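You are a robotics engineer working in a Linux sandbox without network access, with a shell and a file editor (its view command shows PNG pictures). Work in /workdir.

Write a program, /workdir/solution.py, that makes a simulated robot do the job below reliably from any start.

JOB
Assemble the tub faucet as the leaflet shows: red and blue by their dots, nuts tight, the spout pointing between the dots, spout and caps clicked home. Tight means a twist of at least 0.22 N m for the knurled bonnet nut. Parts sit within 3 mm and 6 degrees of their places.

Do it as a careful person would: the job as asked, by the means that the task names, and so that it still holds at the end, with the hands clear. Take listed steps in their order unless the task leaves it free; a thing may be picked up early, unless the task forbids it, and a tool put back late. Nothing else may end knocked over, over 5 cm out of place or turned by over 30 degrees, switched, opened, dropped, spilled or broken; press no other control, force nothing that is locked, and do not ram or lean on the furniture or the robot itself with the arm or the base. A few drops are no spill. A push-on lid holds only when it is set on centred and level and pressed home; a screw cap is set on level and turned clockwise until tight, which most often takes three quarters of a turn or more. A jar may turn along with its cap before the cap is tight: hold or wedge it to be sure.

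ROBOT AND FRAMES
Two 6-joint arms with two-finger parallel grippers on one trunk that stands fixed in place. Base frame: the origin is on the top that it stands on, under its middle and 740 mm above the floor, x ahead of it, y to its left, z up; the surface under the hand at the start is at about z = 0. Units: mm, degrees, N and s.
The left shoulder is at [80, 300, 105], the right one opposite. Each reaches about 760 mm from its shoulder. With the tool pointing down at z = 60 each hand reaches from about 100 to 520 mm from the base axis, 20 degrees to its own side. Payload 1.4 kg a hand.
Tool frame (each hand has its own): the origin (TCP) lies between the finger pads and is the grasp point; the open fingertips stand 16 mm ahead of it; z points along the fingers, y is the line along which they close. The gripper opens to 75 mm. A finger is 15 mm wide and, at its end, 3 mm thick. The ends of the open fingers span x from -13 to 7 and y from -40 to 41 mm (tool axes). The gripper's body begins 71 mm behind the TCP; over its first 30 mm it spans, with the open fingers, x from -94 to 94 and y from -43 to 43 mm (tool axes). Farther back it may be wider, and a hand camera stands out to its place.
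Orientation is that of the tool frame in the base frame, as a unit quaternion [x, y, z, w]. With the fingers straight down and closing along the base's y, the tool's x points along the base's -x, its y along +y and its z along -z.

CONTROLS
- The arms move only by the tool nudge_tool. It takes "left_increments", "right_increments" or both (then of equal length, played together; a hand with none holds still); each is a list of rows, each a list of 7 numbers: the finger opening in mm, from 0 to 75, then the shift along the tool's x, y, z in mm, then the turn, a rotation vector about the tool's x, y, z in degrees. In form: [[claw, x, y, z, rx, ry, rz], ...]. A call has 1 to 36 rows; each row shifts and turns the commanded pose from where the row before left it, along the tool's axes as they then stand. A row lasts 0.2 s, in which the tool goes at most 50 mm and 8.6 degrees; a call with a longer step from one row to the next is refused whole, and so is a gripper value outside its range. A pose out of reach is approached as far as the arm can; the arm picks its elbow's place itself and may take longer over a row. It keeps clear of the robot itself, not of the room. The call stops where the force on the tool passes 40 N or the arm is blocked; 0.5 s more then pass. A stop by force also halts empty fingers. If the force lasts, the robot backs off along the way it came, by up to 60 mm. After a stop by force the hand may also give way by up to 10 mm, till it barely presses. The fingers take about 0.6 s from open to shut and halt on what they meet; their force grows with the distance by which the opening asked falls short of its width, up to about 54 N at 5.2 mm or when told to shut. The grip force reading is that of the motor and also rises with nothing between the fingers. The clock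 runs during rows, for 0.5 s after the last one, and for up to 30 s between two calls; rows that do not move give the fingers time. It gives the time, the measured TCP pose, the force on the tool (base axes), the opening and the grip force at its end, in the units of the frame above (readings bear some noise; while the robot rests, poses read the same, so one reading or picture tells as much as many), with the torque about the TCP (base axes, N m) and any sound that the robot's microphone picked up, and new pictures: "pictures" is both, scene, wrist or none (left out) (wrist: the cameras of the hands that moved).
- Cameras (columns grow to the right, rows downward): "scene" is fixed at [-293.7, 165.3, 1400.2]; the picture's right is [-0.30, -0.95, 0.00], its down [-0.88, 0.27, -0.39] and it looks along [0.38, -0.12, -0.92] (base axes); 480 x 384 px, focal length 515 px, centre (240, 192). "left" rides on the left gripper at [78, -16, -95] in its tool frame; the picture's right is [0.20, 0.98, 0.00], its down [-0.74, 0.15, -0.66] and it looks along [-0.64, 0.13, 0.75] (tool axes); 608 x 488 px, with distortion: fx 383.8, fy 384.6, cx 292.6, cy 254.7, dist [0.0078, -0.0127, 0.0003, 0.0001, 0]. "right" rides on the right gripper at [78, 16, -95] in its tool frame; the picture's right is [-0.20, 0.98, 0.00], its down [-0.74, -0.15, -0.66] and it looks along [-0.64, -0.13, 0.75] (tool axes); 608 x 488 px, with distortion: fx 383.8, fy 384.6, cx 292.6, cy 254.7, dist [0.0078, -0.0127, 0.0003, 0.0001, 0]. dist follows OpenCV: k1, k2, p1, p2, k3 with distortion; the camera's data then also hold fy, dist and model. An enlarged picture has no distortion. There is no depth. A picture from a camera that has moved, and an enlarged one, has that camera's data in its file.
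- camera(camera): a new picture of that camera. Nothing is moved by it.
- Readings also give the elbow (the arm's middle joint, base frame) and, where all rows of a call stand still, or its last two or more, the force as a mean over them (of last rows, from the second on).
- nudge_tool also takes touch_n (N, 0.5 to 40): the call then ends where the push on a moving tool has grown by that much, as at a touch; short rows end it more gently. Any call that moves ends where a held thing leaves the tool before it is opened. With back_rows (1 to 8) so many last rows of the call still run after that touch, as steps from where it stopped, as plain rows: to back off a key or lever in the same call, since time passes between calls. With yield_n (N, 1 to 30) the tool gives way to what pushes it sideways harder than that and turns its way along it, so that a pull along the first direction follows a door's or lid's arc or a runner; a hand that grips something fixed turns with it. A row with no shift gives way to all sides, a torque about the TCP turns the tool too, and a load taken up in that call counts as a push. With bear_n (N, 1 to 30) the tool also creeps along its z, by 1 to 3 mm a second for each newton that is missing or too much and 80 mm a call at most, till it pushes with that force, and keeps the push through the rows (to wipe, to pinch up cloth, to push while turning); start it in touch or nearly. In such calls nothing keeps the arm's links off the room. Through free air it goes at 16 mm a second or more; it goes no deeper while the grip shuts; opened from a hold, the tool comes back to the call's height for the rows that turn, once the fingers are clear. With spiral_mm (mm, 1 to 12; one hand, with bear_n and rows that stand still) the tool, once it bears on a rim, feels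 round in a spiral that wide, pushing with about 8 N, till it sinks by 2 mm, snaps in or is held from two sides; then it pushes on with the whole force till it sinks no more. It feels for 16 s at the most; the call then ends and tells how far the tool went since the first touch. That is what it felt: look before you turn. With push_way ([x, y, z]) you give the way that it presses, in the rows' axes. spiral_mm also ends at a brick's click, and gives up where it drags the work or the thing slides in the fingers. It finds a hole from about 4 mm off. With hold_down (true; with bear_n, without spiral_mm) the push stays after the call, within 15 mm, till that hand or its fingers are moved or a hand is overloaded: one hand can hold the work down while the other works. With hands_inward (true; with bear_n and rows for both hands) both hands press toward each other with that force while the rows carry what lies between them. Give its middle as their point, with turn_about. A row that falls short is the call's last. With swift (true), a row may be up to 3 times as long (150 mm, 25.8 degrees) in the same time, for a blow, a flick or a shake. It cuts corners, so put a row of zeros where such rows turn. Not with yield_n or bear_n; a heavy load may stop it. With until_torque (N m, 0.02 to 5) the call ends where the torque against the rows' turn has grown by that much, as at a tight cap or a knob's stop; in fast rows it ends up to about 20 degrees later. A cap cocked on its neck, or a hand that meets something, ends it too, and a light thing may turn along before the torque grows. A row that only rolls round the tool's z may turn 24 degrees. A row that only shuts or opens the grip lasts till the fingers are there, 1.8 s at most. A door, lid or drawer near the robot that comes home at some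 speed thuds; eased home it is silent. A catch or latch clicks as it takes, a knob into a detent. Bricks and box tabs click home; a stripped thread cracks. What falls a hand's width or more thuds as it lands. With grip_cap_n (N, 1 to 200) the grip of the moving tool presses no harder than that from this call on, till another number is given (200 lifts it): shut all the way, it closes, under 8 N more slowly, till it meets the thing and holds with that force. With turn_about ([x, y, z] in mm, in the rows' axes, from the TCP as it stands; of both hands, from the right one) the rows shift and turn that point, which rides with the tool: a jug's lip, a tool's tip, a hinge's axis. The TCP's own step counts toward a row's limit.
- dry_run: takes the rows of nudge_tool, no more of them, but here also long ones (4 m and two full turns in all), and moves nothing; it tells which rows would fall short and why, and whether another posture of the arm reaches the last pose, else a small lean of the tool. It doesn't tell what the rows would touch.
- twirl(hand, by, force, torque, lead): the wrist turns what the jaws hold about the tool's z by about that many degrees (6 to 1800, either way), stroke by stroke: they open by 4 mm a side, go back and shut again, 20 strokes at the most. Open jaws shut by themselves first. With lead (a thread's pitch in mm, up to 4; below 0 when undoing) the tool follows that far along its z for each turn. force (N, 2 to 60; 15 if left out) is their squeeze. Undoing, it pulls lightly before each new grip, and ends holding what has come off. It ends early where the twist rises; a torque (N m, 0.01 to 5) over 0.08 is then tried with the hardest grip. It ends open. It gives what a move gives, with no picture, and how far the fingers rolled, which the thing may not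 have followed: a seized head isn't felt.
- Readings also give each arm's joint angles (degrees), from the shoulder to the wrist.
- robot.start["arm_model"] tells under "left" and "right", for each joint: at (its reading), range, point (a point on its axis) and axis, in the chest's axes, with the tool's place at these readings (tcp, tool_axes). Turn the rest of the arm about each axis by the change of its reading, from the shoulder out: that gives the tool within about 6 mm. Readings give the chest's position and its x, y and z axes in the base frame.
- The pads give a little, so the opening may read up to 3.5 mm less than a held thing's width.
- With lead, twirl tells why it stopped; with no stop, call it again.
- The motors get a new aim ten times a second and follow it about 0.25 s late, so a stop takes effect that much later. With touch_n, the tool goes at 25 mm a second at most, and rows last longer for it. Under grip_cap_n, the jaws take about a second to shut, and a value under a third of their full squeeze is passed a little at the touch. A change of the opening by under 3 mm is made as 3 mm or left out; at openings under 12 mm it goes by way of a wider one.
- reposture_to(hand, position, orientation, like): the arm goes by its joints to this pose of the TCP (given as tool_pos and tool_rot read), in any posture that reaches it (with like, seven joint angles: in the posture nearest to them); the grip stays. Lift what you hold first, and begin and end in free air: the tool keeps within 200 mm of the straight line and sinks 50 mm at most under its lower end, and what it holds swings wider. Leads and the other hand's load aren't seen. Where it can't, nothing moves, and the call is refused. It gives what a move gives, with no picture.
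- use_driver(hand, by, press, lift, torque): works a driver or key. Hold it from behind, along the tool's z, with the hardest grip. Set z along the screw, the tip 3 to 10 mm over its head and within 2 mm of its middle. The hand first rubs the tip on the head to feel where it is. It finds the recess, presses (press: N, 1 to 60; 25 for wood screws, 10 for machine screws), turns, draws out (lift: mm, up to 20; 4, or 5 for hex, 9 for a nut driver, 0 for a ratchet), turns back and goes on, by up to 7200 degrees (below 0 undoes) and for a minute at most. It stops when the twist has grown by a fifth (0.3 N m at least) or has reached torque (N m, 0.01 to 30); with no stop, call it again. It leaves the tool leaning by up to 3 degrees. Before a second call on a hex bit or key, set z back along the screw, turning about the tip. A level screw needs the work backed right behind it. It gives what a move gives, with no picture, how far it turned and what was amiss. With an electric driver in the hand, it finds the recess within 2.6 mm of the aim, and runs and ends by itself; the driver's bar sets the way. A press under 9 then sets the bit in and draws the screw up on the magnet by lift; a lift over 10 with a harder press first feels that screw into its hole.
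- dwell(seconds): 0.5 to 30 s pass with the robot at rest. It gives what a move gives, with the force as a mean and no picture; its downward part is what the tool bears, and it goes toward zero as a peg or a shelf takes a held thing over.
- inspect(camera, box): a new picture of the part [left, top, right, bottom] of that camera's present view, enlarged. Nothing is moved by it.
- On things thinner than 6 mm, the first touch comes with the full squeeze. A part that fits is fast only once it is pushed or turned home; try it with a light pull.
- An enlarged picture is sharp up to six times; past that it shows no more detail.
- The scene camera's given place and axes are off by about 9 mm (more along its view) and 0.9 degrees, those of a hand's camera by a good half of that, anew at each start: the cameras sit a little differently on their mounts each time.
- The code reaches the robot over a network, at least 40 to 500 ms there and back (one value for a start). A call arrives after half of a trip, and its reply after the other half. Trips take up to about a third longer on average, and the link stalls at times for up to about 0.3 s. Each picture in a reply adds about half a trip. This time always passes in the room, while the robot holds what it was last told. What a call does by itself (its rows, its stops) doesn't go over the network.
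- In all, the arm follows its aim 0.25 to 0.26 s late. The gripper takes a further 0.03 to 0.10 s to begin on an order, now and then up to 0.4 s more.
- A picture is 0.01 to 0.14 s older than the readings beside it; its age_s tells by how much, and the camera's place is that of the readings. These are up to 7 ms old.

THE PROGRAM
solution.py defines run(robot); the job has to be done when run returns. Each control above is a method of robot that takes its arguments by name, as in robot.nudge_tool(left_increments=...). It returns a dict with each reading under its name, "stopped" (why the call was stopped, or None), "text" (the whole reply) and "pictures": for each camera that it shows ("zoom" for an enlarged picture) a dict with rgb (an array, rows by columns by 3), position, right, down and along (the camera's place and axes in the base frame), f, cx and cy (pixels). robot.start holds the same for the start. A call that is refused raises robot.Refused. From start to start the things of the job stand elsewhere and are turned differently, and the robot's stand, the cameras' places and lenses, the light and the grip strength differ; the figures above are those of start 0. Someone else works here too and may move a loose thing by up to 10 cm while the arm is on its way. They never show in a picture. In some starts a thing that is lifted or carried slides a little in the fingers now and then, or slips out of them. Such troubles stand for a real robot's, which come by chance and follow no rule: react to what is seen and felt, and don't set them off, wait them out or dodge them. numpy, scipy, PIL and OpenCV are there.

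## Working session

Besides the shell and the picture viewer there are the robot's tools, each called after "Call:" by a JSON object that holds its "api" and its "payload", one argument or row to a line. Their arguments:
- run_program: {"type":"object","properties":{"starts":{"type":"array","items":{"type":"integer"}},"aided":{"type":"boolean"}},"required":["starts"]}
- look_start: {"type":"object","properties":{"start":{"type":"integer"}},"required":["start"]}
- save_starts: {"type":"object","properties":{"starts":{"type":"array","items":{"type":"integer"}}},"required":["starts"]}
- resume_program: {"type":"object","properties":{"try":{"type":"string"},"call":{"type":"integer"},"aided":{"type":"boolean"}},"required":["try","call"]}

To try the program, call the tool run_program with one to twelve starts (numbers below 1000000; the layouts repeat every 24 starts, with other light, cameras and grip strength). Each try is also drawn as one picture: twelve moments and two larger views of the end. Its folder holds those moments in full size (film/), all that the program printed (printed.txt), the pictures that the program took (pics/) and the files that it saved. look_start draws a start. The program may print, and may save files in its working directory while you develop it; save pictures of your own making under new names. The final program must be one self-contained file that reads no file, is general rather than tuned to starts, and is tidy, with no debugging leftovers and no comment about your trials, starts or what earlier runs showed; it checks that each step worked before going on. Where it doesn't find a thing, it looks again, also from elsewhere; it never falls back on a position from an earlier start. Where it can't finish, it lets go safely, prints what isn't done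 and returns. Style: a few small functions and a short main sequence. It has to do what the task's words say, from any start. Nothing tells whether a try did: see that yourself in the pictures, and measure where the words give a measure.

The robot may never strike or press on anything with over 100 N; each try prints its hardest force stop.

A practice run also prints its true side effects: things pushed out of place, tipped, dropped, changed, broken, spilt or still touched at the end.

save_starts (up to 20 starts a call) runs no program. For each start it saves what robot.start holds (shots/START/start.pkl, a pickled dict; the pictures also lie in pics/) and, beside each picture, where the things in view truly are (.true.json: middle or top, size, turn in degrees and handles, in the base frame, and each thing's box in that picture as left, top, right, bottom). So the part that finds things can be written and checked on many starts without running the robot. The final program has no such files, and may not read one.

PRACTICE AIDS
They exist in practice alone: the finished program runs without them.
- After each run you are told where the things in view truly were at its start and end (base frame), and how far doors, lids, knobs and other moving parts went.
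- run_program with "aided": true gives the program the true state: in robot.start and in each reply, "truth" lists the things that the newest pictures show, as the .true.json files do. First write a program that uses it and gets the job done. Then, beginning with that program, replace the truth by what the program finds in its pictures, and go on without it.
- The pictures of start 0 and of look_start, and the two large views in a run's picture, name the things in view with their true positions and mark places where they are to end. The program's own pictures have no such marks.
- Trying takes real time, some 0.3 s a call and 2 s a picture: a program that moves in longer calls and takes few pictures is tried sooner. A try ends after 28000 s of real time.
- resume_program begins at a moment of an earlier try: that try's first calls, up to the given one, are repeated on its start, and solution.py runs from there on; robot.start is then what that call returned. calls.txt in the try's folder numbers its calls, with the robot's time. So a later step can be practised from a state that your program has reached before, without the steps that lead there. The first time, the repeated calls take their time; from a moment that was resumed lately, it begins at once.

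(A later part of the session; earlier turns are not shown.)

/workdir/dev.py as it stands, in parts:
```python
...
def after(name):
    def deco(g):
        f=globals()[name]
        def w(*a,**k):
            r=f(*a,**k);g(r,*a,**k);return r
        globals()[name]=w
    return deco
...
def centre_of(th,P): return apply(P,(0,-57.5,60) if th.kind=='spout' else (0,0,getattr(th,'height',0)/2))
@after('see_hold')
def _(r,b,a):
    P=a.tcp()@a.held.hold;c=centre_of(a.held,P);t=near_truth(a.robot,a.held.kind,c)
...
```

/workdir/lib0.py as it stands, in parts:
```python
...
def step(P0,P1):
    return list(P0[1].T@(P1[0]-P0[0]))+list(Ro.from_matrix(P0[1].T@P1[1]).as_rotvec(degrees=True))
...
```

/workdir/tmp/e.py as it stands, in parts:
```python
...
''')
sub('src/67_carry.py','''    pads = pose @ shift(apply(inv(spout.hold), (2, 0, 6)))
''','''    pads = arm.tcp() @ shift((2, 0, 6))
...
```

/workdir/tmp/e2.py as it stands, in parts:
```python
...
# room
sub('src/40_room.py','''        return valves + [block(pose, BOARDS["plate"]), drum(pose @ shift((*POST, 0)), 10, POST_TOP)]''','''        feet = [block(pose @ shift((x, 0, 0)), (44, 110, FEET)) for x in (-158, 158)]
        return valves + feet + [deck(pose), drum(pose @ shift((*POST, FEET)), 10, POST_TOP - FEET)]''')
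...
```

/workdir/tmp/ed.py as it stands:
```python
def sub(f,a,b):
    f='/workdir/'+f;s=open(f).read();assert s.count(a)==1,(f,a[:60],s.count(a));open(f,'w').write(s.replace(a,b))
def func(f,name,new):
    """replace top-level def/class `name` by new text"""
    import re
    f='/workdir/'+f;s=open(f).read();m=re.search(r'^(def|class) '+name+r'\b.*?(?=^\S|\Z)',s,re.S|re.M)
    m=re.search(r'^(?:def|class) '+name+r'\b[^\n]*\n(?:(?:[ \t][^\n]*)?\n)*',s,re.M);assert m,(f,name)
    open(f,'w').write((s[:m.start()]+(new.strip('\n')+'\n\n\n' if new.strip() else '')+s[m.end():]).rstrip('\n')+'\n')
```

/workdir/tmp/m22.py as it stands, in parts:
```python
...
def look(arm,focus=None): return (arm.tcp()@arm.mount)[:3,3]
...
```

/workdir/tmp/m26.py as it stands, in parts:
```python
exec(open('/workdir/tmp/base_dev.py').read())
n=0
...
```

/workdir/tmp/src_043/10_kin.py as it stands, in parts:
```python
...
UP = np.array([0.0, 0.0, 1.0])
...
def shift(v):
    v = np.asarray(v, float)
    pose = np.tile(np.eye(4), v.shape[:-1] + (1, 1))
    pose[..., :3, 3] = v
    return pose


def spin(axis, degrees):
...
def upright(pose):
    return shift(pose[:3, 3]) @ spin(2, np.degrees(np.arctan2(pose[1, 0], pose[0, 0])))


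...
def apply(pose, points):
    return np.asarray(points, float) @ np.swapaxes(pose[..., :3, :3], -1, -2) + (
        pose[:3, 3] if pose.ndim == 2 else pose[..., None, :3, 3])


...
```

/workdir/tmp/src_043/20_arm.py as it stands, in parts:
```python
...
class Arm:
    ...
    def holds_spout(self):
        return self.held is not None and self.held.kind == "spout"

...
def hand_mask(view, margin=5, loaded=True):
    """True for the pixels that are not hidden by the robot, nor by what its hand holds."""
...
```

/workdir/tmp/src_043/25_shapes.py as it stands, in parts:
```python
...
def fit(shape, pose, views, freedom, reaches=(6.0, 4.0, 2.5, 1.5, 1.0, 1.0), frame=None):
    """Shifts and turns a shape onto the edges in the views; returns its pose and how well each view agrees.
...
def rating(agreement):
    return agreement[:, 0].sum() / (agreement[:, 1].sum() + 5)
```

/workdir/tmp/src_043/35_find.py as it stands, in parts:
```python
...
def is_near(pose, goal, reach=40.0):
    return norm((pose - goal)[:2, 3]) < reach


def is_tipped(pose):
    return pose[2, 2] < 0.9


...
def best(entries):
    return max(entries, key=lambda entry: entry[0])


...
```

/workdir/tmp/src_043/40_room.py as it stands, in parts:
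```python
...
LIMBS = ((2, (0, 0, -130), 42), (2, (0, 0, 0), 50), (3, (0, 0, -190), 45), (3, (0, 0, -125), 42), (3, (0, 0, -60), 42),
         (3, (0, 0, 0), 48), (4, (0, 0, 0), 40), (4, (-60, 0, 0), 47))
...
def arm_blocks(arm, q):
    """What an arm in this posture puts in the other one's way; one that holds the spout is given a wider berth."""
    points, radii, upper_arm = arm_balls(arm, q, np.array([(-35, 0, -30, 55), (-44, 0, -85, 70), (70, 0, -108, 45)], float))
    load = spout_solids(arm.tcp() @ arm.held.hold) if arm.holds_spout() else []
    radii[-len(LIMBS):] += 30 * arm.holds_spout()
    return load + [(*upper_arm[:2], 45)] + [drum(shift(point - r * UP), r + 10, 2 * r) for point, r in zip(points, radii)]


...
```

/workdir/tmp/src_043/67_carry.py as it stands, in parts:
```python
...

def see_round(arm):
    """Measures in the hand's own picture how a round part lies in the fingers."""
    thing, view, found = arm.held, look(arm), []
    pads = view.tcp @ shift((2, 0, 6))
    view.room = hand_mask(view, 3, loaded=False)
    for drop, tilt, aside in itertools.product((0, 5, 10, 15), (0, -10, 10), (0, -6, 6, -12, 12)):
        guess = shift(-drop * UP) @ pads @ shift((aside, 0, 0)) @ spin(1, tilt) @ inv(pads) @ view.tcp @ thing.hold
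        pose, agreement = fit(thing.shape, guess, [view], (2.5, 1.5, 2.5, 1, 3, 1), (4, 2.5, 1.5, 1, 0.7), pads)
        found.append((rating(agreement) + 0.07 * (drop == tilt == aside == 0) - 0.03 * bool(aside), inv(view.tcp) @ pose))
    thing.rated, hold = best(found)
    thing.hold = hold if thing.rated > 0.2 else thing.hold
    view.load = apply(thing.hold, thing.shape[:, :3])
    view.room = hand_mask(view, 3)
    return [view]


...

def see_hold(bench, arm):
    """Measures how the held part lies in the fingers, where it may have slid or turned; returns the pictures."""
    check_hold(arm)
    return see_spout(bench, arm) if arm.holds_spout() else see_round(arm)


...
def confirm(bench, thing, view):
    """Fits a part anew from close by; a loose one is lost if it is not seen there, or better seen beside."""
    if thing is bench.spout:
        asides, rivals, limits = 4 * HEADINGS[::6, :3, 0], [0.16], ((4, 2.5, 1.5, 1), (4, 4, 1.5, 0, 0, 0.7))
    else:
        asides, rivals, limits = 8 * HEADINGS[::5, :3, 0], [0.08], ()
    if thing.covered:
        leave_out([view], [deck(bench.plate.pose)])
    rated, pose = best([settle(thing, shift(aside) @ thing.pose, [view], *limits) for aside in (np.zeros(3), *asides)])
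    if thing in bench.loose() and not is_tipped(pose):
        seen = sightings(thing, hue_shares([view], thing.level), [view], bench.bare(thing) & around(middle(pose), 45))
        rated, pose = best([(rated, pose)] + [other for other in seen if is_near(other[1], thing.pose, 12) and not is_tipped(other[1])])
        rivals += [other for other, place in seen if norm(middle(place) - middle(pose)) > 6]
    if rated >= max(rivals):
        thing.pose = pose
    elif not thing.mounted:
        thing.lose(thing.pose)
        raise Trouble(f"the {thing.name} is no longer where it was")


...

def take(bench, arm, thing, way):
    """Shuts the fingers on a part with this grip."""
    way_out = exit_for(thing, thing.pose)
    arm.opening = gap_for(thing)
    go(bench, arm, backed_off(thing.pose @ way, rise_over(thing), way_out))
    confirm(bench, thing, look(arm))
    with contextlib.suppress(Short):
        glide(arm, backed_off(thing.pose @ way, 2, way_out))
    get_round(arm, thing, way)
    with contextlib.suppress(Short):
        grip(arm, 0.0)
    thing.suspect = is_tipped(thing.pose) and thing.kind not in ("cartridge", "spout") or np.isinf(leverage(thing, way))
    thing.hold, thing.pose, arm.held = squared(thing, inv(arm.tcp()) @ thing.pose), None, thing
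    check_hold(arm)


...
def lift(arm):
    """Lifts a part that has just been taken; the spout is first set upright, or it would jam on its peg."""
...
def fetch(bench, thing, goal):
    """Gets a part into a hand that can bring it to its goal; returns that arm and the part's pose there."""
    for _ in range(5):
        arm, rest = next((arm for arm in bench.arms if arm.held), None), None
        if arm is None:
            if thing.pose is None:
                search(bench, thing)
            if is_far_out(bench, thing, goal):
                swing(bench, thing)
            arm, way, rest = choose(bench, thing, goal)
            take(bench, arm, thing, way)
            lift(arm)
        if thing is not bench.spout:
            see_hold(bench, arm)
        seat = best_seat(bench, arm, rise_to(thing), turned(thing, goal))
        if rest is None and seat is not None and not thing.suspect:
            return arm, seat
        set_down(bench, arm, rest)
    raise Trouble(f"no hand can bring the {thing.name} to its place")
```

```bash
cd /workdir && cat > tmp/e50.py <<'EOF'
import sys;sys.path.insert(0,'/workdir/tmp')
from ed import *
sub('src/40_room.py','''    radii[-len(LIMBS):] += 30 * arm.holds_spout()
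''','''    radii[-len(LIMBS):] += np.array([0, 25, 25, 15, 0, 0, 0, 0]) * arm.holds_spout()
''')
sub('src/40_room.py','''one that holds the spout is given a wider berth."""''','''with the spout in hand, its elbow is given a wider berth."""''')
func('src/67_carry.py','see_round','''
def see_round(arm, fresh=False):
    """Measures in the hand's own picture how a round part lies in the fingers; one freshly taken still stands upright."""
    thing, view, found = arm.held, look(arm), []
    pads = view.tcp @ shift((2, 0, 6))
    view.room = hand_mask(view, 3, loaded=False)
    tilts, asides, play = ([0], [0], 1) if fresh else ([0, -10, 10], [0, -6, 6, -12, 12], 3)
    for drop, tilt, aside in itertools.product((0, -4, 5, 10, 15), tilts, asides):
        guess = shift(-drop * UP) @ pads @ shift((aside, 0, 0)) @ spin(1, tilt) @ inv(pads) @ view.tcp @ thing.hold
        pose, agreement = fit(thing.shape, guess, [view], (2.5, 1.5, 2.5, 1, play, 1), (4, 2.5, 1.5, 1, 0.7), pads)
        found.append((rating(agreement) + 0.07 * (drop == tilt == aside == 0) - 0.03 * bool(aside), inv(view.tcp) @ pose))
    thing.rated, hold = best(found)
    thing.hold = hold if thing.rated > 0.2 else thing.hold
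    view.load = apply(thing.hold, thing.shape[:, :3])
    view.room = hand_mask(view, 3)
    return [view]
'''.replace('play','wobble'))
sub('src/67_carry.py','def see_hold(bench, arm):','def see_hold(bench, arm, fresh=False):')
sub('src/67_carry.py','else see_round(arm)\n','else see_round(arm, fresh)\n')
sub('src/67_carry.py','''        arm, rest = next((arm for arm in bench.arms if arm.held), None), None
''','''        arm, rest, fresh = next((arm for arm in bench.arms if arm.held), None), None, False
''')
sub('src/67_carry.py','''            take(bench, arm, thing, way)
            lift(arm)
        if thing is not bench.spout:
            see_hold(bench, arm)
''','''            fresh = not is_tipped(thing.pose)
            take(bench, arm, thing, way)
            lift(arm)
        if thing is not bench.spout:
            see_hold(bench, arm, fresh)
''')
sub('src/67_carry.py','''        rated, pose = best([(rated, pose)] + [other for other in seen if is_near(other[1], thing.pose, 12) and not is_tipped(other[1])])
''','''        close = [(other, place - pose) for other, place in seen if is_near(place, thing.pose, 12) and not is_tipped(place)]
        rated, pose = best([(rated, pose)] + [(other, shift(step[:3, 3]) @ pose) for other, step in close])
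''')
sub('dev.py','''@after('see_hold')
def _(r,b,a):''','''@after('see_hold')
def _(r,b,a,*x):''')
EOF
python3 tmp/e50.py && python3 build.py dev.py && cat src/25_shapes.py src/30_survey.py src/35_find.py
```

```text
2374 lines
# ---------------------------------------------------------------- shapes, and fitting them to pictures

FEET, DECK, RIM, POST_TOP, BOARD = 29.0, 46.0, 66.0, 86.0, 20.0  # heights: the plate's feet, its top, valve body, post, spout holder
VALVE, DOTS = 115.0, -42.0  # how far the valves lie to each side of the plate's middle, and their dots behind it
POST, PIN = (0.0, 12.0), (0.0, -69.7)  # on the plate, on the spout
ARCH_MIDDLE, ARCH_RADIUS, ARCH_END = (0.0, -68.7, 34.9), 69.4, 154.0
SPOUT_CENTRE = np.array([0.0, -48, 65])
SEAT = (0.0, 57.5, BOARD)  # the spout's place on its holder


def mesh(grid, crease=30.0):
    """The edges of a surface made of stacked loops, without the first and the last loop.

    A row holds an edge's middle, its span, the normals on both sides, and whether it is convex and sharp."""
    after = np.roll(grid, -1, 1)
    normals = unit(np.cross(after[1:] - grid[:-1], grid[1:] - after[:-1]))
    centres = (grid[1:] + grid[:-1] + after[1:] + after[:-1]) / 4
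    loops = (grid[1:-1], after[1:-1], normals[:-1], normals[1:], centres[1:])
    seams = (grid[1:-2], grid[2:-1], np.roll(normals, 1, 1)[1:-1], normals[1:-1], centres[1:-1])
    a, b, first, second, beyond = [np.concatenate(pair).reshape(-1, 3) for pair in zip(loops, seams)]
    convex = (first * (beyond - a)).sum(1) < 1e-6
    sharp = (first * second).sum(1) < np.cos(np.radians(crease))
    return np.c_[(a + b) / 2, b - a, first, second, convex, sharp]


def lathe(profile, at=(0, 0), sides=32, crease=30.0):
    """A turned body from its (radius, height) profile."""
    profile = np.array(profile, float)
    rows = [np.linspace(a, b, int(abs(b[1] - a[1]) / 3) + 2)[1:] for a, b in zip(profile[1:-2], profile[2:-1])]
    radius, height = np.vstack([profile[:2], *rows, profile[-1]]).T[..., None]
    angle = np.linspace(0, 2 * np.pi, sides, endpoint=False)
    return mesh(np.stack([at[0] + radius * np.cos(angle), at[1] + radius * np.sin(angle), height + 0 * angle], -1), crease)


def slab(length, width, top):
    """The far edges of a board's top."""
    corners = np.array([[1, 1], [-1, 1], [-1, -1], [1, -1], [1, 1]]) * [length / 2, width / 2]
    loop = np.vstack([np.linspace(a, b, 20, endpoint=False) for a, b in zip(corners, corners[1:])])
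    return mesh(np.array([np.insert(loop * size, 2, z, 1) for size, z in ((1, top - 5), (1, top), (0.5, top))]), 100.0)


def ribbon(bend):
    """Half the width and half the thickness of the spout's arch at this angle (radians) from its socket."""
    return 20.0 - 5.9 * np.exp(-2 * abs(bend)), 6.3 + 3.9 * np.exp(-1.7 * abs(bend))


def arch():
    bends = np.r_[np.linspace(2, ARCH_END, 40), ARCH_END]
    bend, around = np.meshgrid(np.radians(bends), np.linspace(0, 2 * np.pi, 32, endpoint=False), indexing="ij")
    boxy = (np.cos(around) ** 4 + np.sin(around) ** 4) ** -0.25 * np.r_[np.ones(40), 0.5][:, None]
    across, radius = ribbon(bend)[0] * boxy * np.cos(around), ARCH_RADIUS + ribbon(bend)[1] * boxy * np.sin(around)
    return mesh(np.stack([across, radius * np.cos(bend), radius * np.sin(bend)], -1) + ARCH_MIDDLE, 60.0)


def behind_arch(points, eye):
    """True for the spout's points that its arch hides from an eye."""
    x, y, z = np.moveaxis(points[:, None] + unit(eye - points)[:, None] * np.arange(4, 130, 4)[:, None] - ARCH_MIDDLE, -1, 0)
    bend = np.arctan2(z, y)
    inside = (x / ribbon(bend)[0]) ** 4 + ((np.hypot(y, z) - ARCH_RADIUS) / ribbon(bend)[1]) ** 4 < 0.7
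    return (inside & (bend > 0) & (bend < np.radians(ARCH_END))).any(1)


def valve(at):
    return lathe([(9, DECK), (15.6, DECK), (15.6, RIM - 1), (14.6, RIM), (12.5, RIM), (11.5, RIM - 1), (11.5, DECK)], at, 24)


def post(at):
    return lathe([(5, DECK), (10, DECK), (10, POST_TOP - 2.5), (7.5, POST_TOP), (1, POST_TOP)], at)


def ring(radius, at, z):
    return lathe([(radius, z - 1), (radius, z), (1, z)], at, 20)


def rim(radius, z, sides=(-1, -1)):
    """A level circle that shows from below or, with sides of both signs, from everywhere."""
    turns, normals = spin(2, np.arange(0, 360, 10.0)), np.outer(sides, UP).ravel()
    return np.c_[radius * turns[:, :3, 0] + z * UP, np.radians(10) * radius * turns[:, :3, 1], np.tile([*normals, 1, 1], (36, 1))]


SHAPES = {
    "cartridge": lathe([(1, 0), (11, 0), (11, 25), (4, 25), (4, 79.5), (2.8, 81), (1, 81)], sides=24),
    "nut": lathe([(9, 0), (19.7, 0), (19.7, 21), (18.6, 22), (5.2, 22), (5.2, 15)]),
    "cover": lathe([(9, 0), (26, 0), (26, 2), (24.5, 6), (24.5, 36), (21.9, 39.7), (5, 41), (5, 35)], crease=28.0),
    "knob": lathe([(9, 0), (13.5, 0), (20, 6), (22.5, 15), (22.5, 22), (19, 30), (10.2, 36), (5, 36)], crease=100.0),
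    "cap": lathe([(1, 0), (9, 0), (9, 11), (7, 13), (4, 13.8), (1, 14)], sides=24, crease=40.0),
    "flange": lathe([(12, 0), (27, 0), (27, 7.6), (23, 11), (10.9, 11), (10.9, 5)], crease=45.0),
    "button": lathe([(1, 0), (8.5, 0), (8.5, 14), (6.5, 16), (4, 16.8), (1, 17)], sides=24, crease=40.0),
    "spout": np.vstack([lathe([(9, 0), (20, 0), (20, 34.4), (18, 36.4), (9, 36.4)]), arch(),
                        lathe([(7.5, 108), (7.5, 110), (7.5, 111.6), (3, 111.6), (3, 119.6), (2, 120.6), (1, 120.6)], PIN, 48)]),
    "holder": np.vstack([slab(190, 175, BOARD)] + [ring(12, (x, 7.5), BOARD) for x in (-70, 70)]),
    "plate": np.vstack([slab(360, 110, DECK), post(POST)]
                       + [part for x in (-VALVE, VALVE) for part in (valve((x, 0)), ring(7.5, (x, DOTS), DECK))]),
}
DETAILS = {"nut": [rim(16.5, 0)], "cover": [rim(22, 0)], "cap": [rim(4.3, 0.8), rim(5.2, 0)], "button": [rim(3.3, 0.8)],
           "holder": [SHAPES["spout"] + np.r_[SEAT, np.zeros(11)]]}
SHAPES = {kind: np.vstack([shape, *DETAILS.get(kind, [])]) for kind, shape in SHAPES.items()}
IN_KNOB = [rim(13.3, 0, (1, -1)), rim(10, 36, (1, -1))] + 2 * [lathe([(4.6, -1), (4.6, 0), (4.6, 36), (4.6, 37)])]
TONES = np.array([[0.4, 0.5, 0.1], [2.0, -2.0, 0.0], [-0.7, -0.7, 1.4]], np.float32) / 6  # brightness and two hues


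def outline(shape, pose, view):
    """The edges that a view shows of a shape: their middles, their pixels, normals there, and weights."""
    toward = apply(inv(pose), view.eye) - shape[:, :3]
    first, second = (toward * shape[:, 6:9]).sum(1) > 0, (toward * shape[:, 9:12]).sum(1) > 0
    shown = shape[((first != second) & (shape[:, 12] > 0)) | (first & second & (shape[:, 13] > 0))]
    if shape is SHAPES["spout"]:
        shown = shown[~behind_arch(shown[:, :3], apply(inv(pose), view.eye))]
    pixels, ends = [view.project(apply(pose, shown[:, :3] + k * shown[:, 3:6])) for k in (0, 0.1)]
    keep = view.shows(pixels) & (norm(ends - pixels, axis=1) > 0.03)
    along = (ends - pixels)[keep]
    return shown[keep, :3], pixels[keep], unit(along[:, ::-1] * [1, -1]), np.minimum(norm(along, axis=1) * 2.5, 1.0)


def in_sight(shape, pose, views):
    """How much of a shape's outline the views show."""
    return sum(outline(shape, pose, view)[3].sum() for view in views)


def edges_near(view, pixels, normals, reach):
    """How far along each normal the likeliest edge lies (pixels), and how clear it is (0 to 1)."""
    steps = np.arange(-int(reach) - 3, int(reach) + 4)
    line = pixels[:, None] + normals[:, None] * steps[:, None]
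    sideways = (normals[:, ::-1] * [1, -1])[:, None]
    colours = sum(view.sample(line + side * sideways) for side in (-1, 0, 1)) / 3
    tones = np.sqrt(colours + 10) @ TONES.T
    slope = norm(tones[:, 2:] - tones[:, :-2], axis=2)
    before, here, after = slope[:, :-2], slope[:, 1:-1], slope[:, 2:]
    clear = (here >= before) * (here > after) * here ** 2 / (here ** 2 + 0.15 ** 2)
    peak = np.arange(len(pixels)), (clear * here ** 0.25 * np.exp(-(steps[2:-2] / reach) ** 2)).argmax(1)
    between = (after - before)[peak] / np.maximum(2 * (2 * here - before - after)[peak], 1e-4)
    return steps[2:-2][peak[1]] + np.clip(between, -0.5, 0.5), clear[peak]


def fit(shape, pose, views, freedom, reaches=(6.0, 4.0, 2.5, 1.5, 1.0, 1.0), frame=None):
    """Shifts and turns a shape onto the edges in the views; returns its pose and how well each view agrees.

    freedom tells by how much (mm, degrees) it may be off along and about the axes of frame; reaches are in mm."""
    frame = pose if frame is None else frame
    tie, free = inv(frame) @ pose, np.flatnonzero(freedom)
    stiff = np.diag(np.array(freedom, float)[free] ** -2.0)
    step, agreement = np.zeros(6), np.zeros((len(views), 2))
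    for reach in reaches:
        pose = frame @ twist(step) @ tie
        nudged = np.array([frame @ twist(step + 0.1 * np.eye(6)[k]) @ tie for k in free])
        normal, pull = stiff.copy(), -stiff @ step[free]
        for k, view in enumerate(views):
            points, pixels, normals, weights = outline(shape, pose, view)
            if len(points) < 6:
                agreement[k] = 0
                continue
            span = max(1.5, reach * view.lens[0, 0] / norm(apply(pose, points.mean(0)) - view.eye))
            offsets, clear = edges_near(view, pixels, normals, span)
            slopes = ((view.project(apply(nudged, points)) - pixels) * normals).sum(-1) / 0.1
            agreeing = weights * clear / (1 + (1.5 * offsets / span) ** 2) ** 2
            agreement[k] = agreeing.sum(), weights.sum()
            trust = agreeing * min(1.0, 60 / weights.sum()) / (0.5 * span) ** 2
            normal += slopes * trust @ slopes.T
            pull += slopes * trust @ offsets
        step[free] += np.linalg.solve(normal, pull)
    return frame @ twist(step) @ tie, agreement


def rating(agreement):
    return agreement[:, 0].sum() / (agreement[:, 1].sum() + 5)
# ---------------------------------------------------------------- survey and self-calibration

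SURVEY = np.array([[20, -5, 80, 83, 0, 30], [48, -38, 102, 81, 7, 84], [14, -39, 113, 77, -38, 89],
                   [-4, -6, 97, 83, -47, 96], [0, 7, 70, 82, -37, 90], [-64, -37, 106, 81, -47, 103],
                   [25, -30, 105, 70, 10, -20], [46, -5, 105, 73, 67, -89], [17, -25, 96, 81, 43, -106],
                   [11, -20, 118, 80, 51, -103], [-22, -14, 95, 81, 44, -112]], float)


def keypoints(view):
    sift = cv2.SIFT_create(900, contrastThreshold=0.012, enable_precise_upscale=True)
    points, marks = sift.detectAndCompute(cv2.cvtColor(view.rgb, cv2.COLOR_RGB2GRAY), hand_mask(view, 25).astype(np.uint8))
    if len(points) < 2:
        return np.zeros((2, 3)), np.zeros((2, 128), np.float32)
    return view.rays([p.pt for p in points]) @ view.pose[:3, :3], np.sqrt(marks / marks.sum(1, keepdims=True))


def crossings(poses, first, second, rays_a, rays_b):
    """Where matched rays come closest, by what angle (degrees) they miss, and how unsure that place is."""
    a, b = np.einsum("nij,nj->ni", poses[first, :3, :3], rays_a), np.einsum("nij,nj->ni", poses[second, :3, :3], rays_b)
    eye, line = poses[first, :3, 3], poses[second, :3, 3] - poses[first, :3, 3]
    across = np.cross(a, b)
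    sine = np.maximum(norm(across, axis=1), 1e-3)
    far_a, far_b = [(np.cross(line, ray) * across).sum(1) / sine ** 2 for ray in (b, a)]
    points = eye + (a * far_a[:, None] + line + b * far_b[:, None]) / 2
    far = np.hypot(far_a, far_b) + 1e-6
    miss = np.degrees((line * across).sum(1) / sine / far)
    return points, np.where(np.minimum(far_a, far_b) > 60, miss, 20.0), np.radians(far / sine)


class Calibration:
    """Finds the arms' joint offsets, footings and camera mounts from spots seen in two pictures."""

    SPREAD = np.array([0.35, 0.6, 2.7, 1.5, 2.0, 6, 5, 7, 0.35, 0.3, 0.3, 0.7, 0.7, 0.7, 0.17, 0.17, 0.13])

    def __init__(self, arms):
        self.arms, self.views, self.marks, self.matches = arms, [], [], []
        self.guess = np.zeros(2 * len(self.SPREAD))

    def add(self, view):
        """Matches a view with the earlier ones. A match holds both views' numbers, both rays and a weight."""
        rays, marks = keypoints(view)
        for k, (old_rays, old_marks) in enumerate(self.marks):
            apart = np.sqrt(np.maximum(2 - 2 * marks @ old_marks.T, 0))
            twin, two = apart.argmin(1), np.partition(apart, 1, axis=1)
            keep = np.flatnonzero((two[:, 0] < 0.72 * two[:, 1]) & (apart.argmin(0)[twin] == np.arange(len(twin))))
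            keep = keep[np.argsort(two[keep, 0])[:50]] if len(keep) >= 6 else []
            self.matches += [(len(self.views), k, rays[n], old_rays[twin[n]], min(1.0, np.sqrt(20 / len(keep)))) for n in keep]
        self.views.append(view)
        self.marks.append((rays, marks))

    def cameras(self, guess):
        poses = np.zeros((len(self.views), 4, 4))
        for arm, values in zip(self.arms, np.split(guess, 2) * self.SPREAD):
            arm.adjust(values)
            mine = [k for k, view in enumerate(self.views) if view.arm is arm]
            poses[mine] = arm.pose_at(np.array([self.views[k].bent for k in mine])) @ arm.mount
        return poses

    def solve(self, scales):
        """Refines the guess, taking misses of up to about these angles as good; returns the good spots."""
        *rays, weights = [np.array(column) for column in zip(*self.matches)]

        def misfit(guess, levels):
            points, miss, unsure = crossings(self.cameras(guess), *rays)
            return np.r_[miss, np.nan_to_num((points[:, 2] - levels) / unsure)]

        for scale in scales:
            points, miss, unsure = crossings(self.cameras(self.guess), *rays)
            good, levels = (abs(miss) < 2 * scale) & (unsure < 25), np.full(len(miss), np.nan)
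            for height in (0.0, BOARD, DECK) if scale < 0.2 else ():
                levels[good & (abs(points[:, 2] - height) < 3)] = height
            now = misfit(self.guess, levels)
            slopes = np.array([misfit(self.guess + 1e-4 * step, levels) - now for step in np.eye(len(self.guess))]) / 1e-4
            start = self.guess.copy()
            for _ in range(6):
                trust = (np.tile(weights, 2) / (2 * scale) / (1 + ((now + (self.guess - start) @ slopes) / scale) ** 2 / 4)) ** 2
                self.guess = start - np.linalg.solve(slopes * trust @ slopes.T + np.eye(len(start)), slopes * trust @ now + start)
        points, miss, unsure = crossings(self.cameras(self.guess), *rays)
        for view in self.views:
            view.place()
        return points[(abs(miss) < 2 * scale) & (unsure < 25)]

    def begin(self, views):
        for view in views:
            self.add(view)
        return self.solve((3.0, 2.0, 1.0, 0.5, 0.25, 0.15, 0.1, 0.08))


def move_both(arms, postures, **options):
    rows = max(arm.count(arm.aim, posture) for arm, posture in zip(arms, postures))
    return play({arm: list(np.linspace(arm.aim, posture, rows + 1)[1:]) + [posture] * 2
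                 for arm, posture in zip(arms, postures)}, **options)


def survey(arms):
    """Raises both hands and looks over the whole table from above."""
    move_both(arms, [arm.q + [0, -15, 0, -4, 0, 0] for arm in arms])
    for arm in arms:
        arm.resync(arm.aim)
        arm.opening = 0.0
    views = []
    for posture in SURVEY:
        reply = move_both(arms, [posture * MIRROR[arm.hand] for arm in arms], pictures="wrist")
        views += [arm.view(reply["pictures"][arm.hand]) for arm in arms]
    return views
# ---------------------------------------------------------------- finding the things

CELL = 3.0
TABLE = np.stack(np.meshgrid(np.arange(-30, 900, CELL), np.arange(-810, 810, CELL), indexing="ij"), -1)
HUES = ("green", "red", "blue", "warm", "grey", "dark")
CHROME = ("grey", "dark", "warm")
# For each round part: its radius, its height, the height at which it is looked for, and its hues.
KINDS = {"cartridge": (11, 81, 18, ()), "nut": (20, 22, 18, ("warm",)), "cover": (26, 41, 39, CHROME),
         "knob": (22.5, 36, 18, ("grey",)), "cap": (9, 14, 9, ()), "flange": (27, 11, 9, CHROME),
         "button": (8.5, 17, 9, ("dark",))}
TILTS = {"knob": (0, 45, 70, 90, 114, 146, 180), "flange": (0,)}  # at which a part can rest, if not at every quarter turn
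BOARDS = {"plate": (360, 110, DECK), "holder": (190, 175, BOARD)}
LEAFLET = (420, 60, 310)


class Thing:
    """A thing of the job. Its pose is that of the middle of its underside, and None while it is held or lost."""

    def __init__(self, kind, colour=None):
        self.kind, self.colour, self.shape = kind, colour, SHAPES[kind]
        self.name = f"{colour} {kind}" if colour else kind
        self.pose, self.hold, self.last, self.rated, self.turned = None, None, None, 0.0, 0.0
        self.mounted = self.clicked = self.doubted = self.suspect = self.covered = self.fallen = False
        if kind in KINDS:
            self.radius, self.height, self.level, hues_of_kind = KINDS[kind]
            self.hues, self.centre = hues_of_kind or (colour,), (12.5 if kind == "cartridge" else self.height / 2) * UP

    def lose(self, pose):
        self.pose, self.mounted, self.last = None, False, pose


def middle(pose):
    return apply(pose, (0, 0, 10))


def is_near(pose, goal, reach=40.0):
    return norm((pose - goal)[:2, 3]) < reach


def is_tipped(pose):
    return pose[2, 2] < 0.9


def around(place, reach):
    return norm(TABLE - place[:2], axis=-1) < reach


def best(entries):
    return max(entries, key=lambda entry: entry[0])


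def tints(rgb):
    """Redness, blueness and brightness, as logarithms."""
    logs = np.log(np.asarray(rgb, np.float32) + 6)
    return logs - logs[..., 1:2] * np.float32([1, 0, 1])


def table_tint(views):
    """The commonest colour at the table's height."""
    spots = np.insert(TABLE[40:200:6, 100:440:6], 2, 0.0, -1)
    seen = np.vstack([tints(view.sample(pixels)[view.shows(pixels)]) for view in views for pixels in [view.project(spots)]])
    tint = np.median(seen, 0)
    for reach in (0.3, 0.15, 0.08):
        tint = np.median(seen[norm((seen - tint)[:, ::2], axis=1) < reach], 0)
    return tint


def hues(view):
    """For each pixel, the number of its hue, counted from 1; 0 where the hand is."""
    red, bright, blue = np.moveaxis(tints(cv2.GaussianBlur(view.rgb, (0, 0), 0.7)) - view.arm.tint, -1, 0)
    tests = [~view.room, (red > 0.75) & (blue > -0.25), (blue > 0.55) & (red < 0.15), (blue < -0.22) | (red - blue > 0.22),
             (red + blue > 0.16) & (bright < -0.45), red + blue > 0.16]
    return np.select(tests, [0, 2, 3, 4, 6, 5], 1).astype(np.uint8)


def hue_shares(views, height, unseen=0.05):
    """For each cell of a level plane, the share of the views that see each hue there."""
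    votes = np.zeros((len(HUES) + 1,) + TABLE.shape[:2], np.float32)
    for view in views:
        cells = np.array([[0, CELL, TABLE[0, 0, 0]], [CELL, 0, TABLE[0, 0, 1]], [0, 0, height], [0, 0, 1]])
        warp = view.lens @ (inv(view.pose) @ cells)[:3]
        seen = cv2.warpPerspective(view.hues, warp, TABLE.shape[1::-1], flags=cv2.INTER_NEAREST | cv2.WARP_INVERSE_MAP)
        depth = warp[2, 0] * np.arange(TABLE.shape[1]) + warp[2, 1] * np.arange(TABLE.shape[0])[:, None] + warp[2, 2]
        weight = (depth > 50) * (300 / np.maximum(depth, 200)) ** 2
        for hue in range(1, len(votes)):
            votes[hue] += weight * (seen == hue)
    return dict(zip(HUES, votes[1:] / (votes.sum(0) + unseen)))


def nearest_views(views, place, count=7):
    showing = [view for view in views if view.shows(view.project(place))]
    return sorted(showing, key=lambda view: norm(view.eye - place))[:count]


def hue_match(thing, pose, views):
    """The share of the part's surface that has the right hue in the views."""
    shape, right, seen = thing.shape[::3], 0, 3
    if thing.hues == CHROME:
        heights = apply(pose, shape[:, :3])[:, 2]
        shape = shape[heights > heights.max() - 4]
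    allowed = np.tile(np.isin(("hand",) + HUES, thing.hues), (len(shape), 1))
    if thing.kind == "cartridge":
        allowed[shape[:, 2] > 26] = np.isin(("hand",) + HUES, "warm")
    for view in views:
        pixels = view.project(apply(pose, shape[:, :3]))
        facing = (unit(apply(inv(pose), view.eye) - shape[:, :3]) * shape[:, 9:12]).sum(1) > 0.3
        shown = np.flatnonzero(facing & view.shows(pixels))
        column, row = pixels[shown].round().astype(int).T
        right, seen = right + allowed[shown, view.hues[row, column]].sum(), seen + len(shown)
    return right / seen


def peaks(score, count, least):
    spots = np.argwhere((score == ndimage.maximum_filter(score, 9)) & (score > least))
    return sorted(map(tuple, spots), key=lambda spot: -score[spot])[:count]


def contrast(inner, outer, inside, outside):
    """How much of one map lies inside a stencil, times how much of another lies around it."""
    means = [cv2.filter2D(share, -1, np.float32(area / area.sum())) for share, area in ((inner, inside), (outer, outside))]
    return means[0] * means[1]


def stencil(reach):
    steps = np.arange(-int(reach / CELL), int(reach / CELL) + 1) * CELL
    return np.stack(np.meshgrid(steps, steps, indexing="ij"), -1)


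def resting(thing, place, heading, tilt):
    """The pose of a part that rests with its centre over a place, its top tilted toward a heading."""
    tipped = spin(1, tilt) @ shift(-thing.centre)
    return shift(place - underside(thing, tipped) * UP) @ spin(2, heading) @ tipped


def underside(thing, pose):
    return apply(pose, thing.shape[:, :3])[:, 2].min()


def settle(thing, pose, views, reaches=(6.0, 4.0, 2.5, 1.5, 1.0), freedom=None):
    """Fits a thing that is at rest; returns how well it fits the better half of the views, and its pose."""
    turns, ratings = thing.kind not in KINDS or is_tipped(pose), []
    pose, _ = fit(thing.shape, pose, views, freedom or (6, 6, 0.8, 0, 0, 4 * turns), reaches, shift(middle(pose)))
    for view in views:
        seen, agreement = fit(thing.shape, pose, [view], (1.5, 1.5, 0, 0, 0, 0), (2.5, 1.5, 1.0), view.pose)
        ratings.append(rating(agreement) * (hue_match(thing, seen, [view]) if thing.kind in KINDS else 1))
    return np.mean(sorted(ratings + [0.0])[(len(ratings) + 1) // 2:]), pose


def sightings(thing, shares, views, allowed):
    """The places where a round part may be, each as (how well it fits, pose)."""
    share = sum(shares[hue] for hue in thing.hues)
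    far = norm(stencil(thing.radius + 14), axis=-1)
    score = contrast(share, shares["green"] + 0.3 * (1 - share), far < thing.radius - 2, far > thing.radius + 3)
    found = []
    for spot in peaks(score * allowed, 7, 0.2):
        place = np.r_[TABLE[spot], 0]
        poses, near = [shift(place)], nearest_views(views, place + thing.level * UP)
        if thing.kind == "cartridge":
            poses.append(max(resting(thing, place, np.arange(0, 360, 8), 90), key=lambda pose: hue_match(thing, pose, near[:4])))
        elif thing.pose is None and thing.last is not None:
            poses += [resting(thing, place, 0, 180), *resting(thing, place, np.arange(0, 180, 30), 90)]
        found += [settle(thing, pose, near) for pose in poses]
    return found


def find_board(thing, views, allowed):
    """The pose of the plate or of the spout's holder: a warm rectangle with the table around it."""
    size, found = BOARDS[thing.kind], []
    cells, shares = stencil(norm(size[:2]) / 2 + 20), hue_shares(views, size[2])
    warm = shares["warm"] * allowed
    for heading in range(0, 180, 5):
        beyond = (abs(cells @ spin(2, heading)[:2, :2]) - np.array(size[:2]) / 2).max(-1)
        score = contrast(warm, 1 - 0.7 * warm - 0.3 * shares["grey"], beyond < 0, abs(beyond - 10) < 8)
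        found.append((score.max(), heading, TABLE[np.unravel_index(score.argmax(), score.shape)]))
    _, heading, place = best(found)
    near = nearest_views(views, np.r_[place, 30], 10)
    poses = shift((*place, 0)) @ spin(2, heading + np.arange(0, 360, 180 if thing.kind == "plate" else 90))
    for asides in ([np.zeros(3)], [np.zeros(3), *20 * HEADINGS[::5, :3, 0], *40 * HEADINGS[::3, :3, 0]]):
        fitted = best([settle(thing, shift(aside) @ pose, near, (12, 9, 6, 4, 2.5, 1.5, 1.0)) for aside in asides for pose in poses])
        if fitted[0] > 0.28:
            break
    return fitted


def jiggled(poses, count, reach, dice):
    """Variations of poses of the spout: shifted by about this many millimetres and turned by as many degrees."""
    steps = shift(reach * dice.normal(size=(count, 3)))
    steps[:, :3, :3] = Rotation.from_rotvec(reach * dice.normal(size=(count, 3)), degrees=True).as_matrix()
    return poses[..., None, :, :] @ shift(SPOUT_CENTRE) @ steps @ shift(-SPOUT_CENTRE)


def chrome_poses(views, allowed, count=30):
    """Poses in which the spout would fill a part of the room that looks like chrome from all sides."""
    levels, dice = np.arange(0, 186, 2 * CELL), np.random.default_rng(0)
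    chrome = np.stack([(shares["grey"] + shares["dark"]) ** 2 * allowed for z in levels for shares in [hue_shares(views, z, 1.0)]], -1)
    chrome = ndimage.gaussian_filter(chrome, (1.5, 1.5, 0.8))
    chrome = np.pad(chrome - ndimage.grey_opening(chrome, (23, 23, 1)), 1)
    chrome[..., :3] = -0.3
    cell, corner = CELL * np.array([1, 1, 2]), np.r_[TABLE[0, 0], 0]
    spine = np.vstack([np.outer((8, 22), UP), on_arch(np.linspace(0, ARCH_END - 4, 13))[:, :3, 3]])

    def filled(poses):
        tops = apply(poses, spine) + (6 + 10 * abs(poses[..., 2:3, :1])) * UP
        cells = np.clip(((tops - corner) / cell + 1.5).astype(int), 0, np.array(chrome.shape) - 1)
        return chrome[tuple(np.moveaxis(cells, -1, 0))].mean(-1) - (tops[..., 2].min(-1) > 105)

    poses = shift(corner + cell * (dice.choice(np.argwhere(chrome >= 0.5 * chrome.max()), 60000) - 1))
    poses[:, :3, :3] = Rotation.from_quat(dice.normal(size=(len(poses), 4))).as_matrix()
    poses = poses @ shift(-spine[7])
    for kept, reach in ((600, 10), (600, 7), (600, 5), (400, 3), (400, 2)):
        poses = jiggled(poses[np.argsort(-filled(poses))[:kept]], 80, reach, dice)
        poses = poses[np.arange(kept), filled(poses).argmax(1)]
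    chosen = []
    for pose in poses[np.argsort(-filled(poses))]:
        if all(norm(apply(pose - other, spine), axis=1).mean() > 14 for other in chosen):
            chosen.append(pose)
    return chosen[:count]


def settle_fallen(spout, guesses, views):
    """Fits a spout that may lie in any way; its arch also fits when slid along itself or end for end, so that is tried too."""
    def fitted(poses, reaches=(11, 8, 6, 4, 2.5, 1.5, 1)):
        found = [settle(spout, pose, views, reaches, [8] * 6) for pose in poses]
        found = [(rated * min(in_sight(spout.shape, pose, views) / len(views) / 110, 1), pose) for rated, pose in found]
        return sorted(found, key=lambda entry: -entry[0])

    slides = (spin(0, 62 + np.arange(-30, 31, 10))[:, None] @ spin(1, [0, 180]) @ spin(0, -62)).reshape(-1, 4, 4)
    first = fitted(np.vstack([pose @ shift(ARCH_MIDDLE) @ slides @ inv(shift(ARCH_MIDDLE)) for _, pose in fitted(guesses)[:2]]))[0]
    return best([first] + fitted(jiggled(first[1], 24, 4, np.random.default_rng(0)), (5, 3.5, 2.5, 1.5, 1)))


def dot_redness(plate, views):
    """How much redder than blue the plate's two dots are."""
    redness = []
    for dot in apply(plate, [(x, DOTS, DECK) for x in (-VALVE, VALVE)]):
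        seen = np.array([tints(view.sample(view.project([[dot]])))[0, 0] - view.arm.tint for view in nearest_views(views, dot)])
        redness.append(np.median(seen[:, 0] - seen[:, 2]) if len(seen) else 0.0)
    return redness


def table_top(views):
    """The cells that lie on the table."""
    patches = ndimage.label(hue_shares(views, 0)["green"] > 0.6)[0]
    cells = np.argwhere(np.bincount(patches[patches > 0])[patches] > 3000)
    return cv2.fillConvexPoly(np.zeros(TABLE.shape[:2], np.uint8), cv2.convexHull(cells[:, ::-1].astype(np.int32)), 1) > 0


def leaflet_pose(spots):
    """The foot of the leaflet's face and how wide it may be, from the plane that most raised spots lie in."""
    high = spots[spots[:, 2] > DECK + 15]
    a, b, c = high[np.random.default_rng(0).integers(len(high), size=(3, 300))]
    normals = unit(np.cross(b - a, c - a) + 1e-9)
    sheet = high[max(abs(((high - a[:, None]) * normals[:, None]).sum(-1)) < 4, key=np.sum)]
    normal = np.linalg.svd(sheet - sheet.mean(0), full_matrices=False)[2][2]
    normal *= np.sign(normal[2])
    face = shift(sheet.mean(0)) @ spin(2, np.degrees(np.arctan2(normal[0], -normal[1]))) @ spin(0, -np.degrees(np.arcsin(normal[2])))
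    first, last = np.sort(apply(inv(face), sheet)[:, 0])[[2, -3]]
    return face @ shift(((first + last) / 2, 0, -face[2, 3] / face[2, 2])), max(2 * LEAFLET[0] - (last - first), LEAFLET[0])
```

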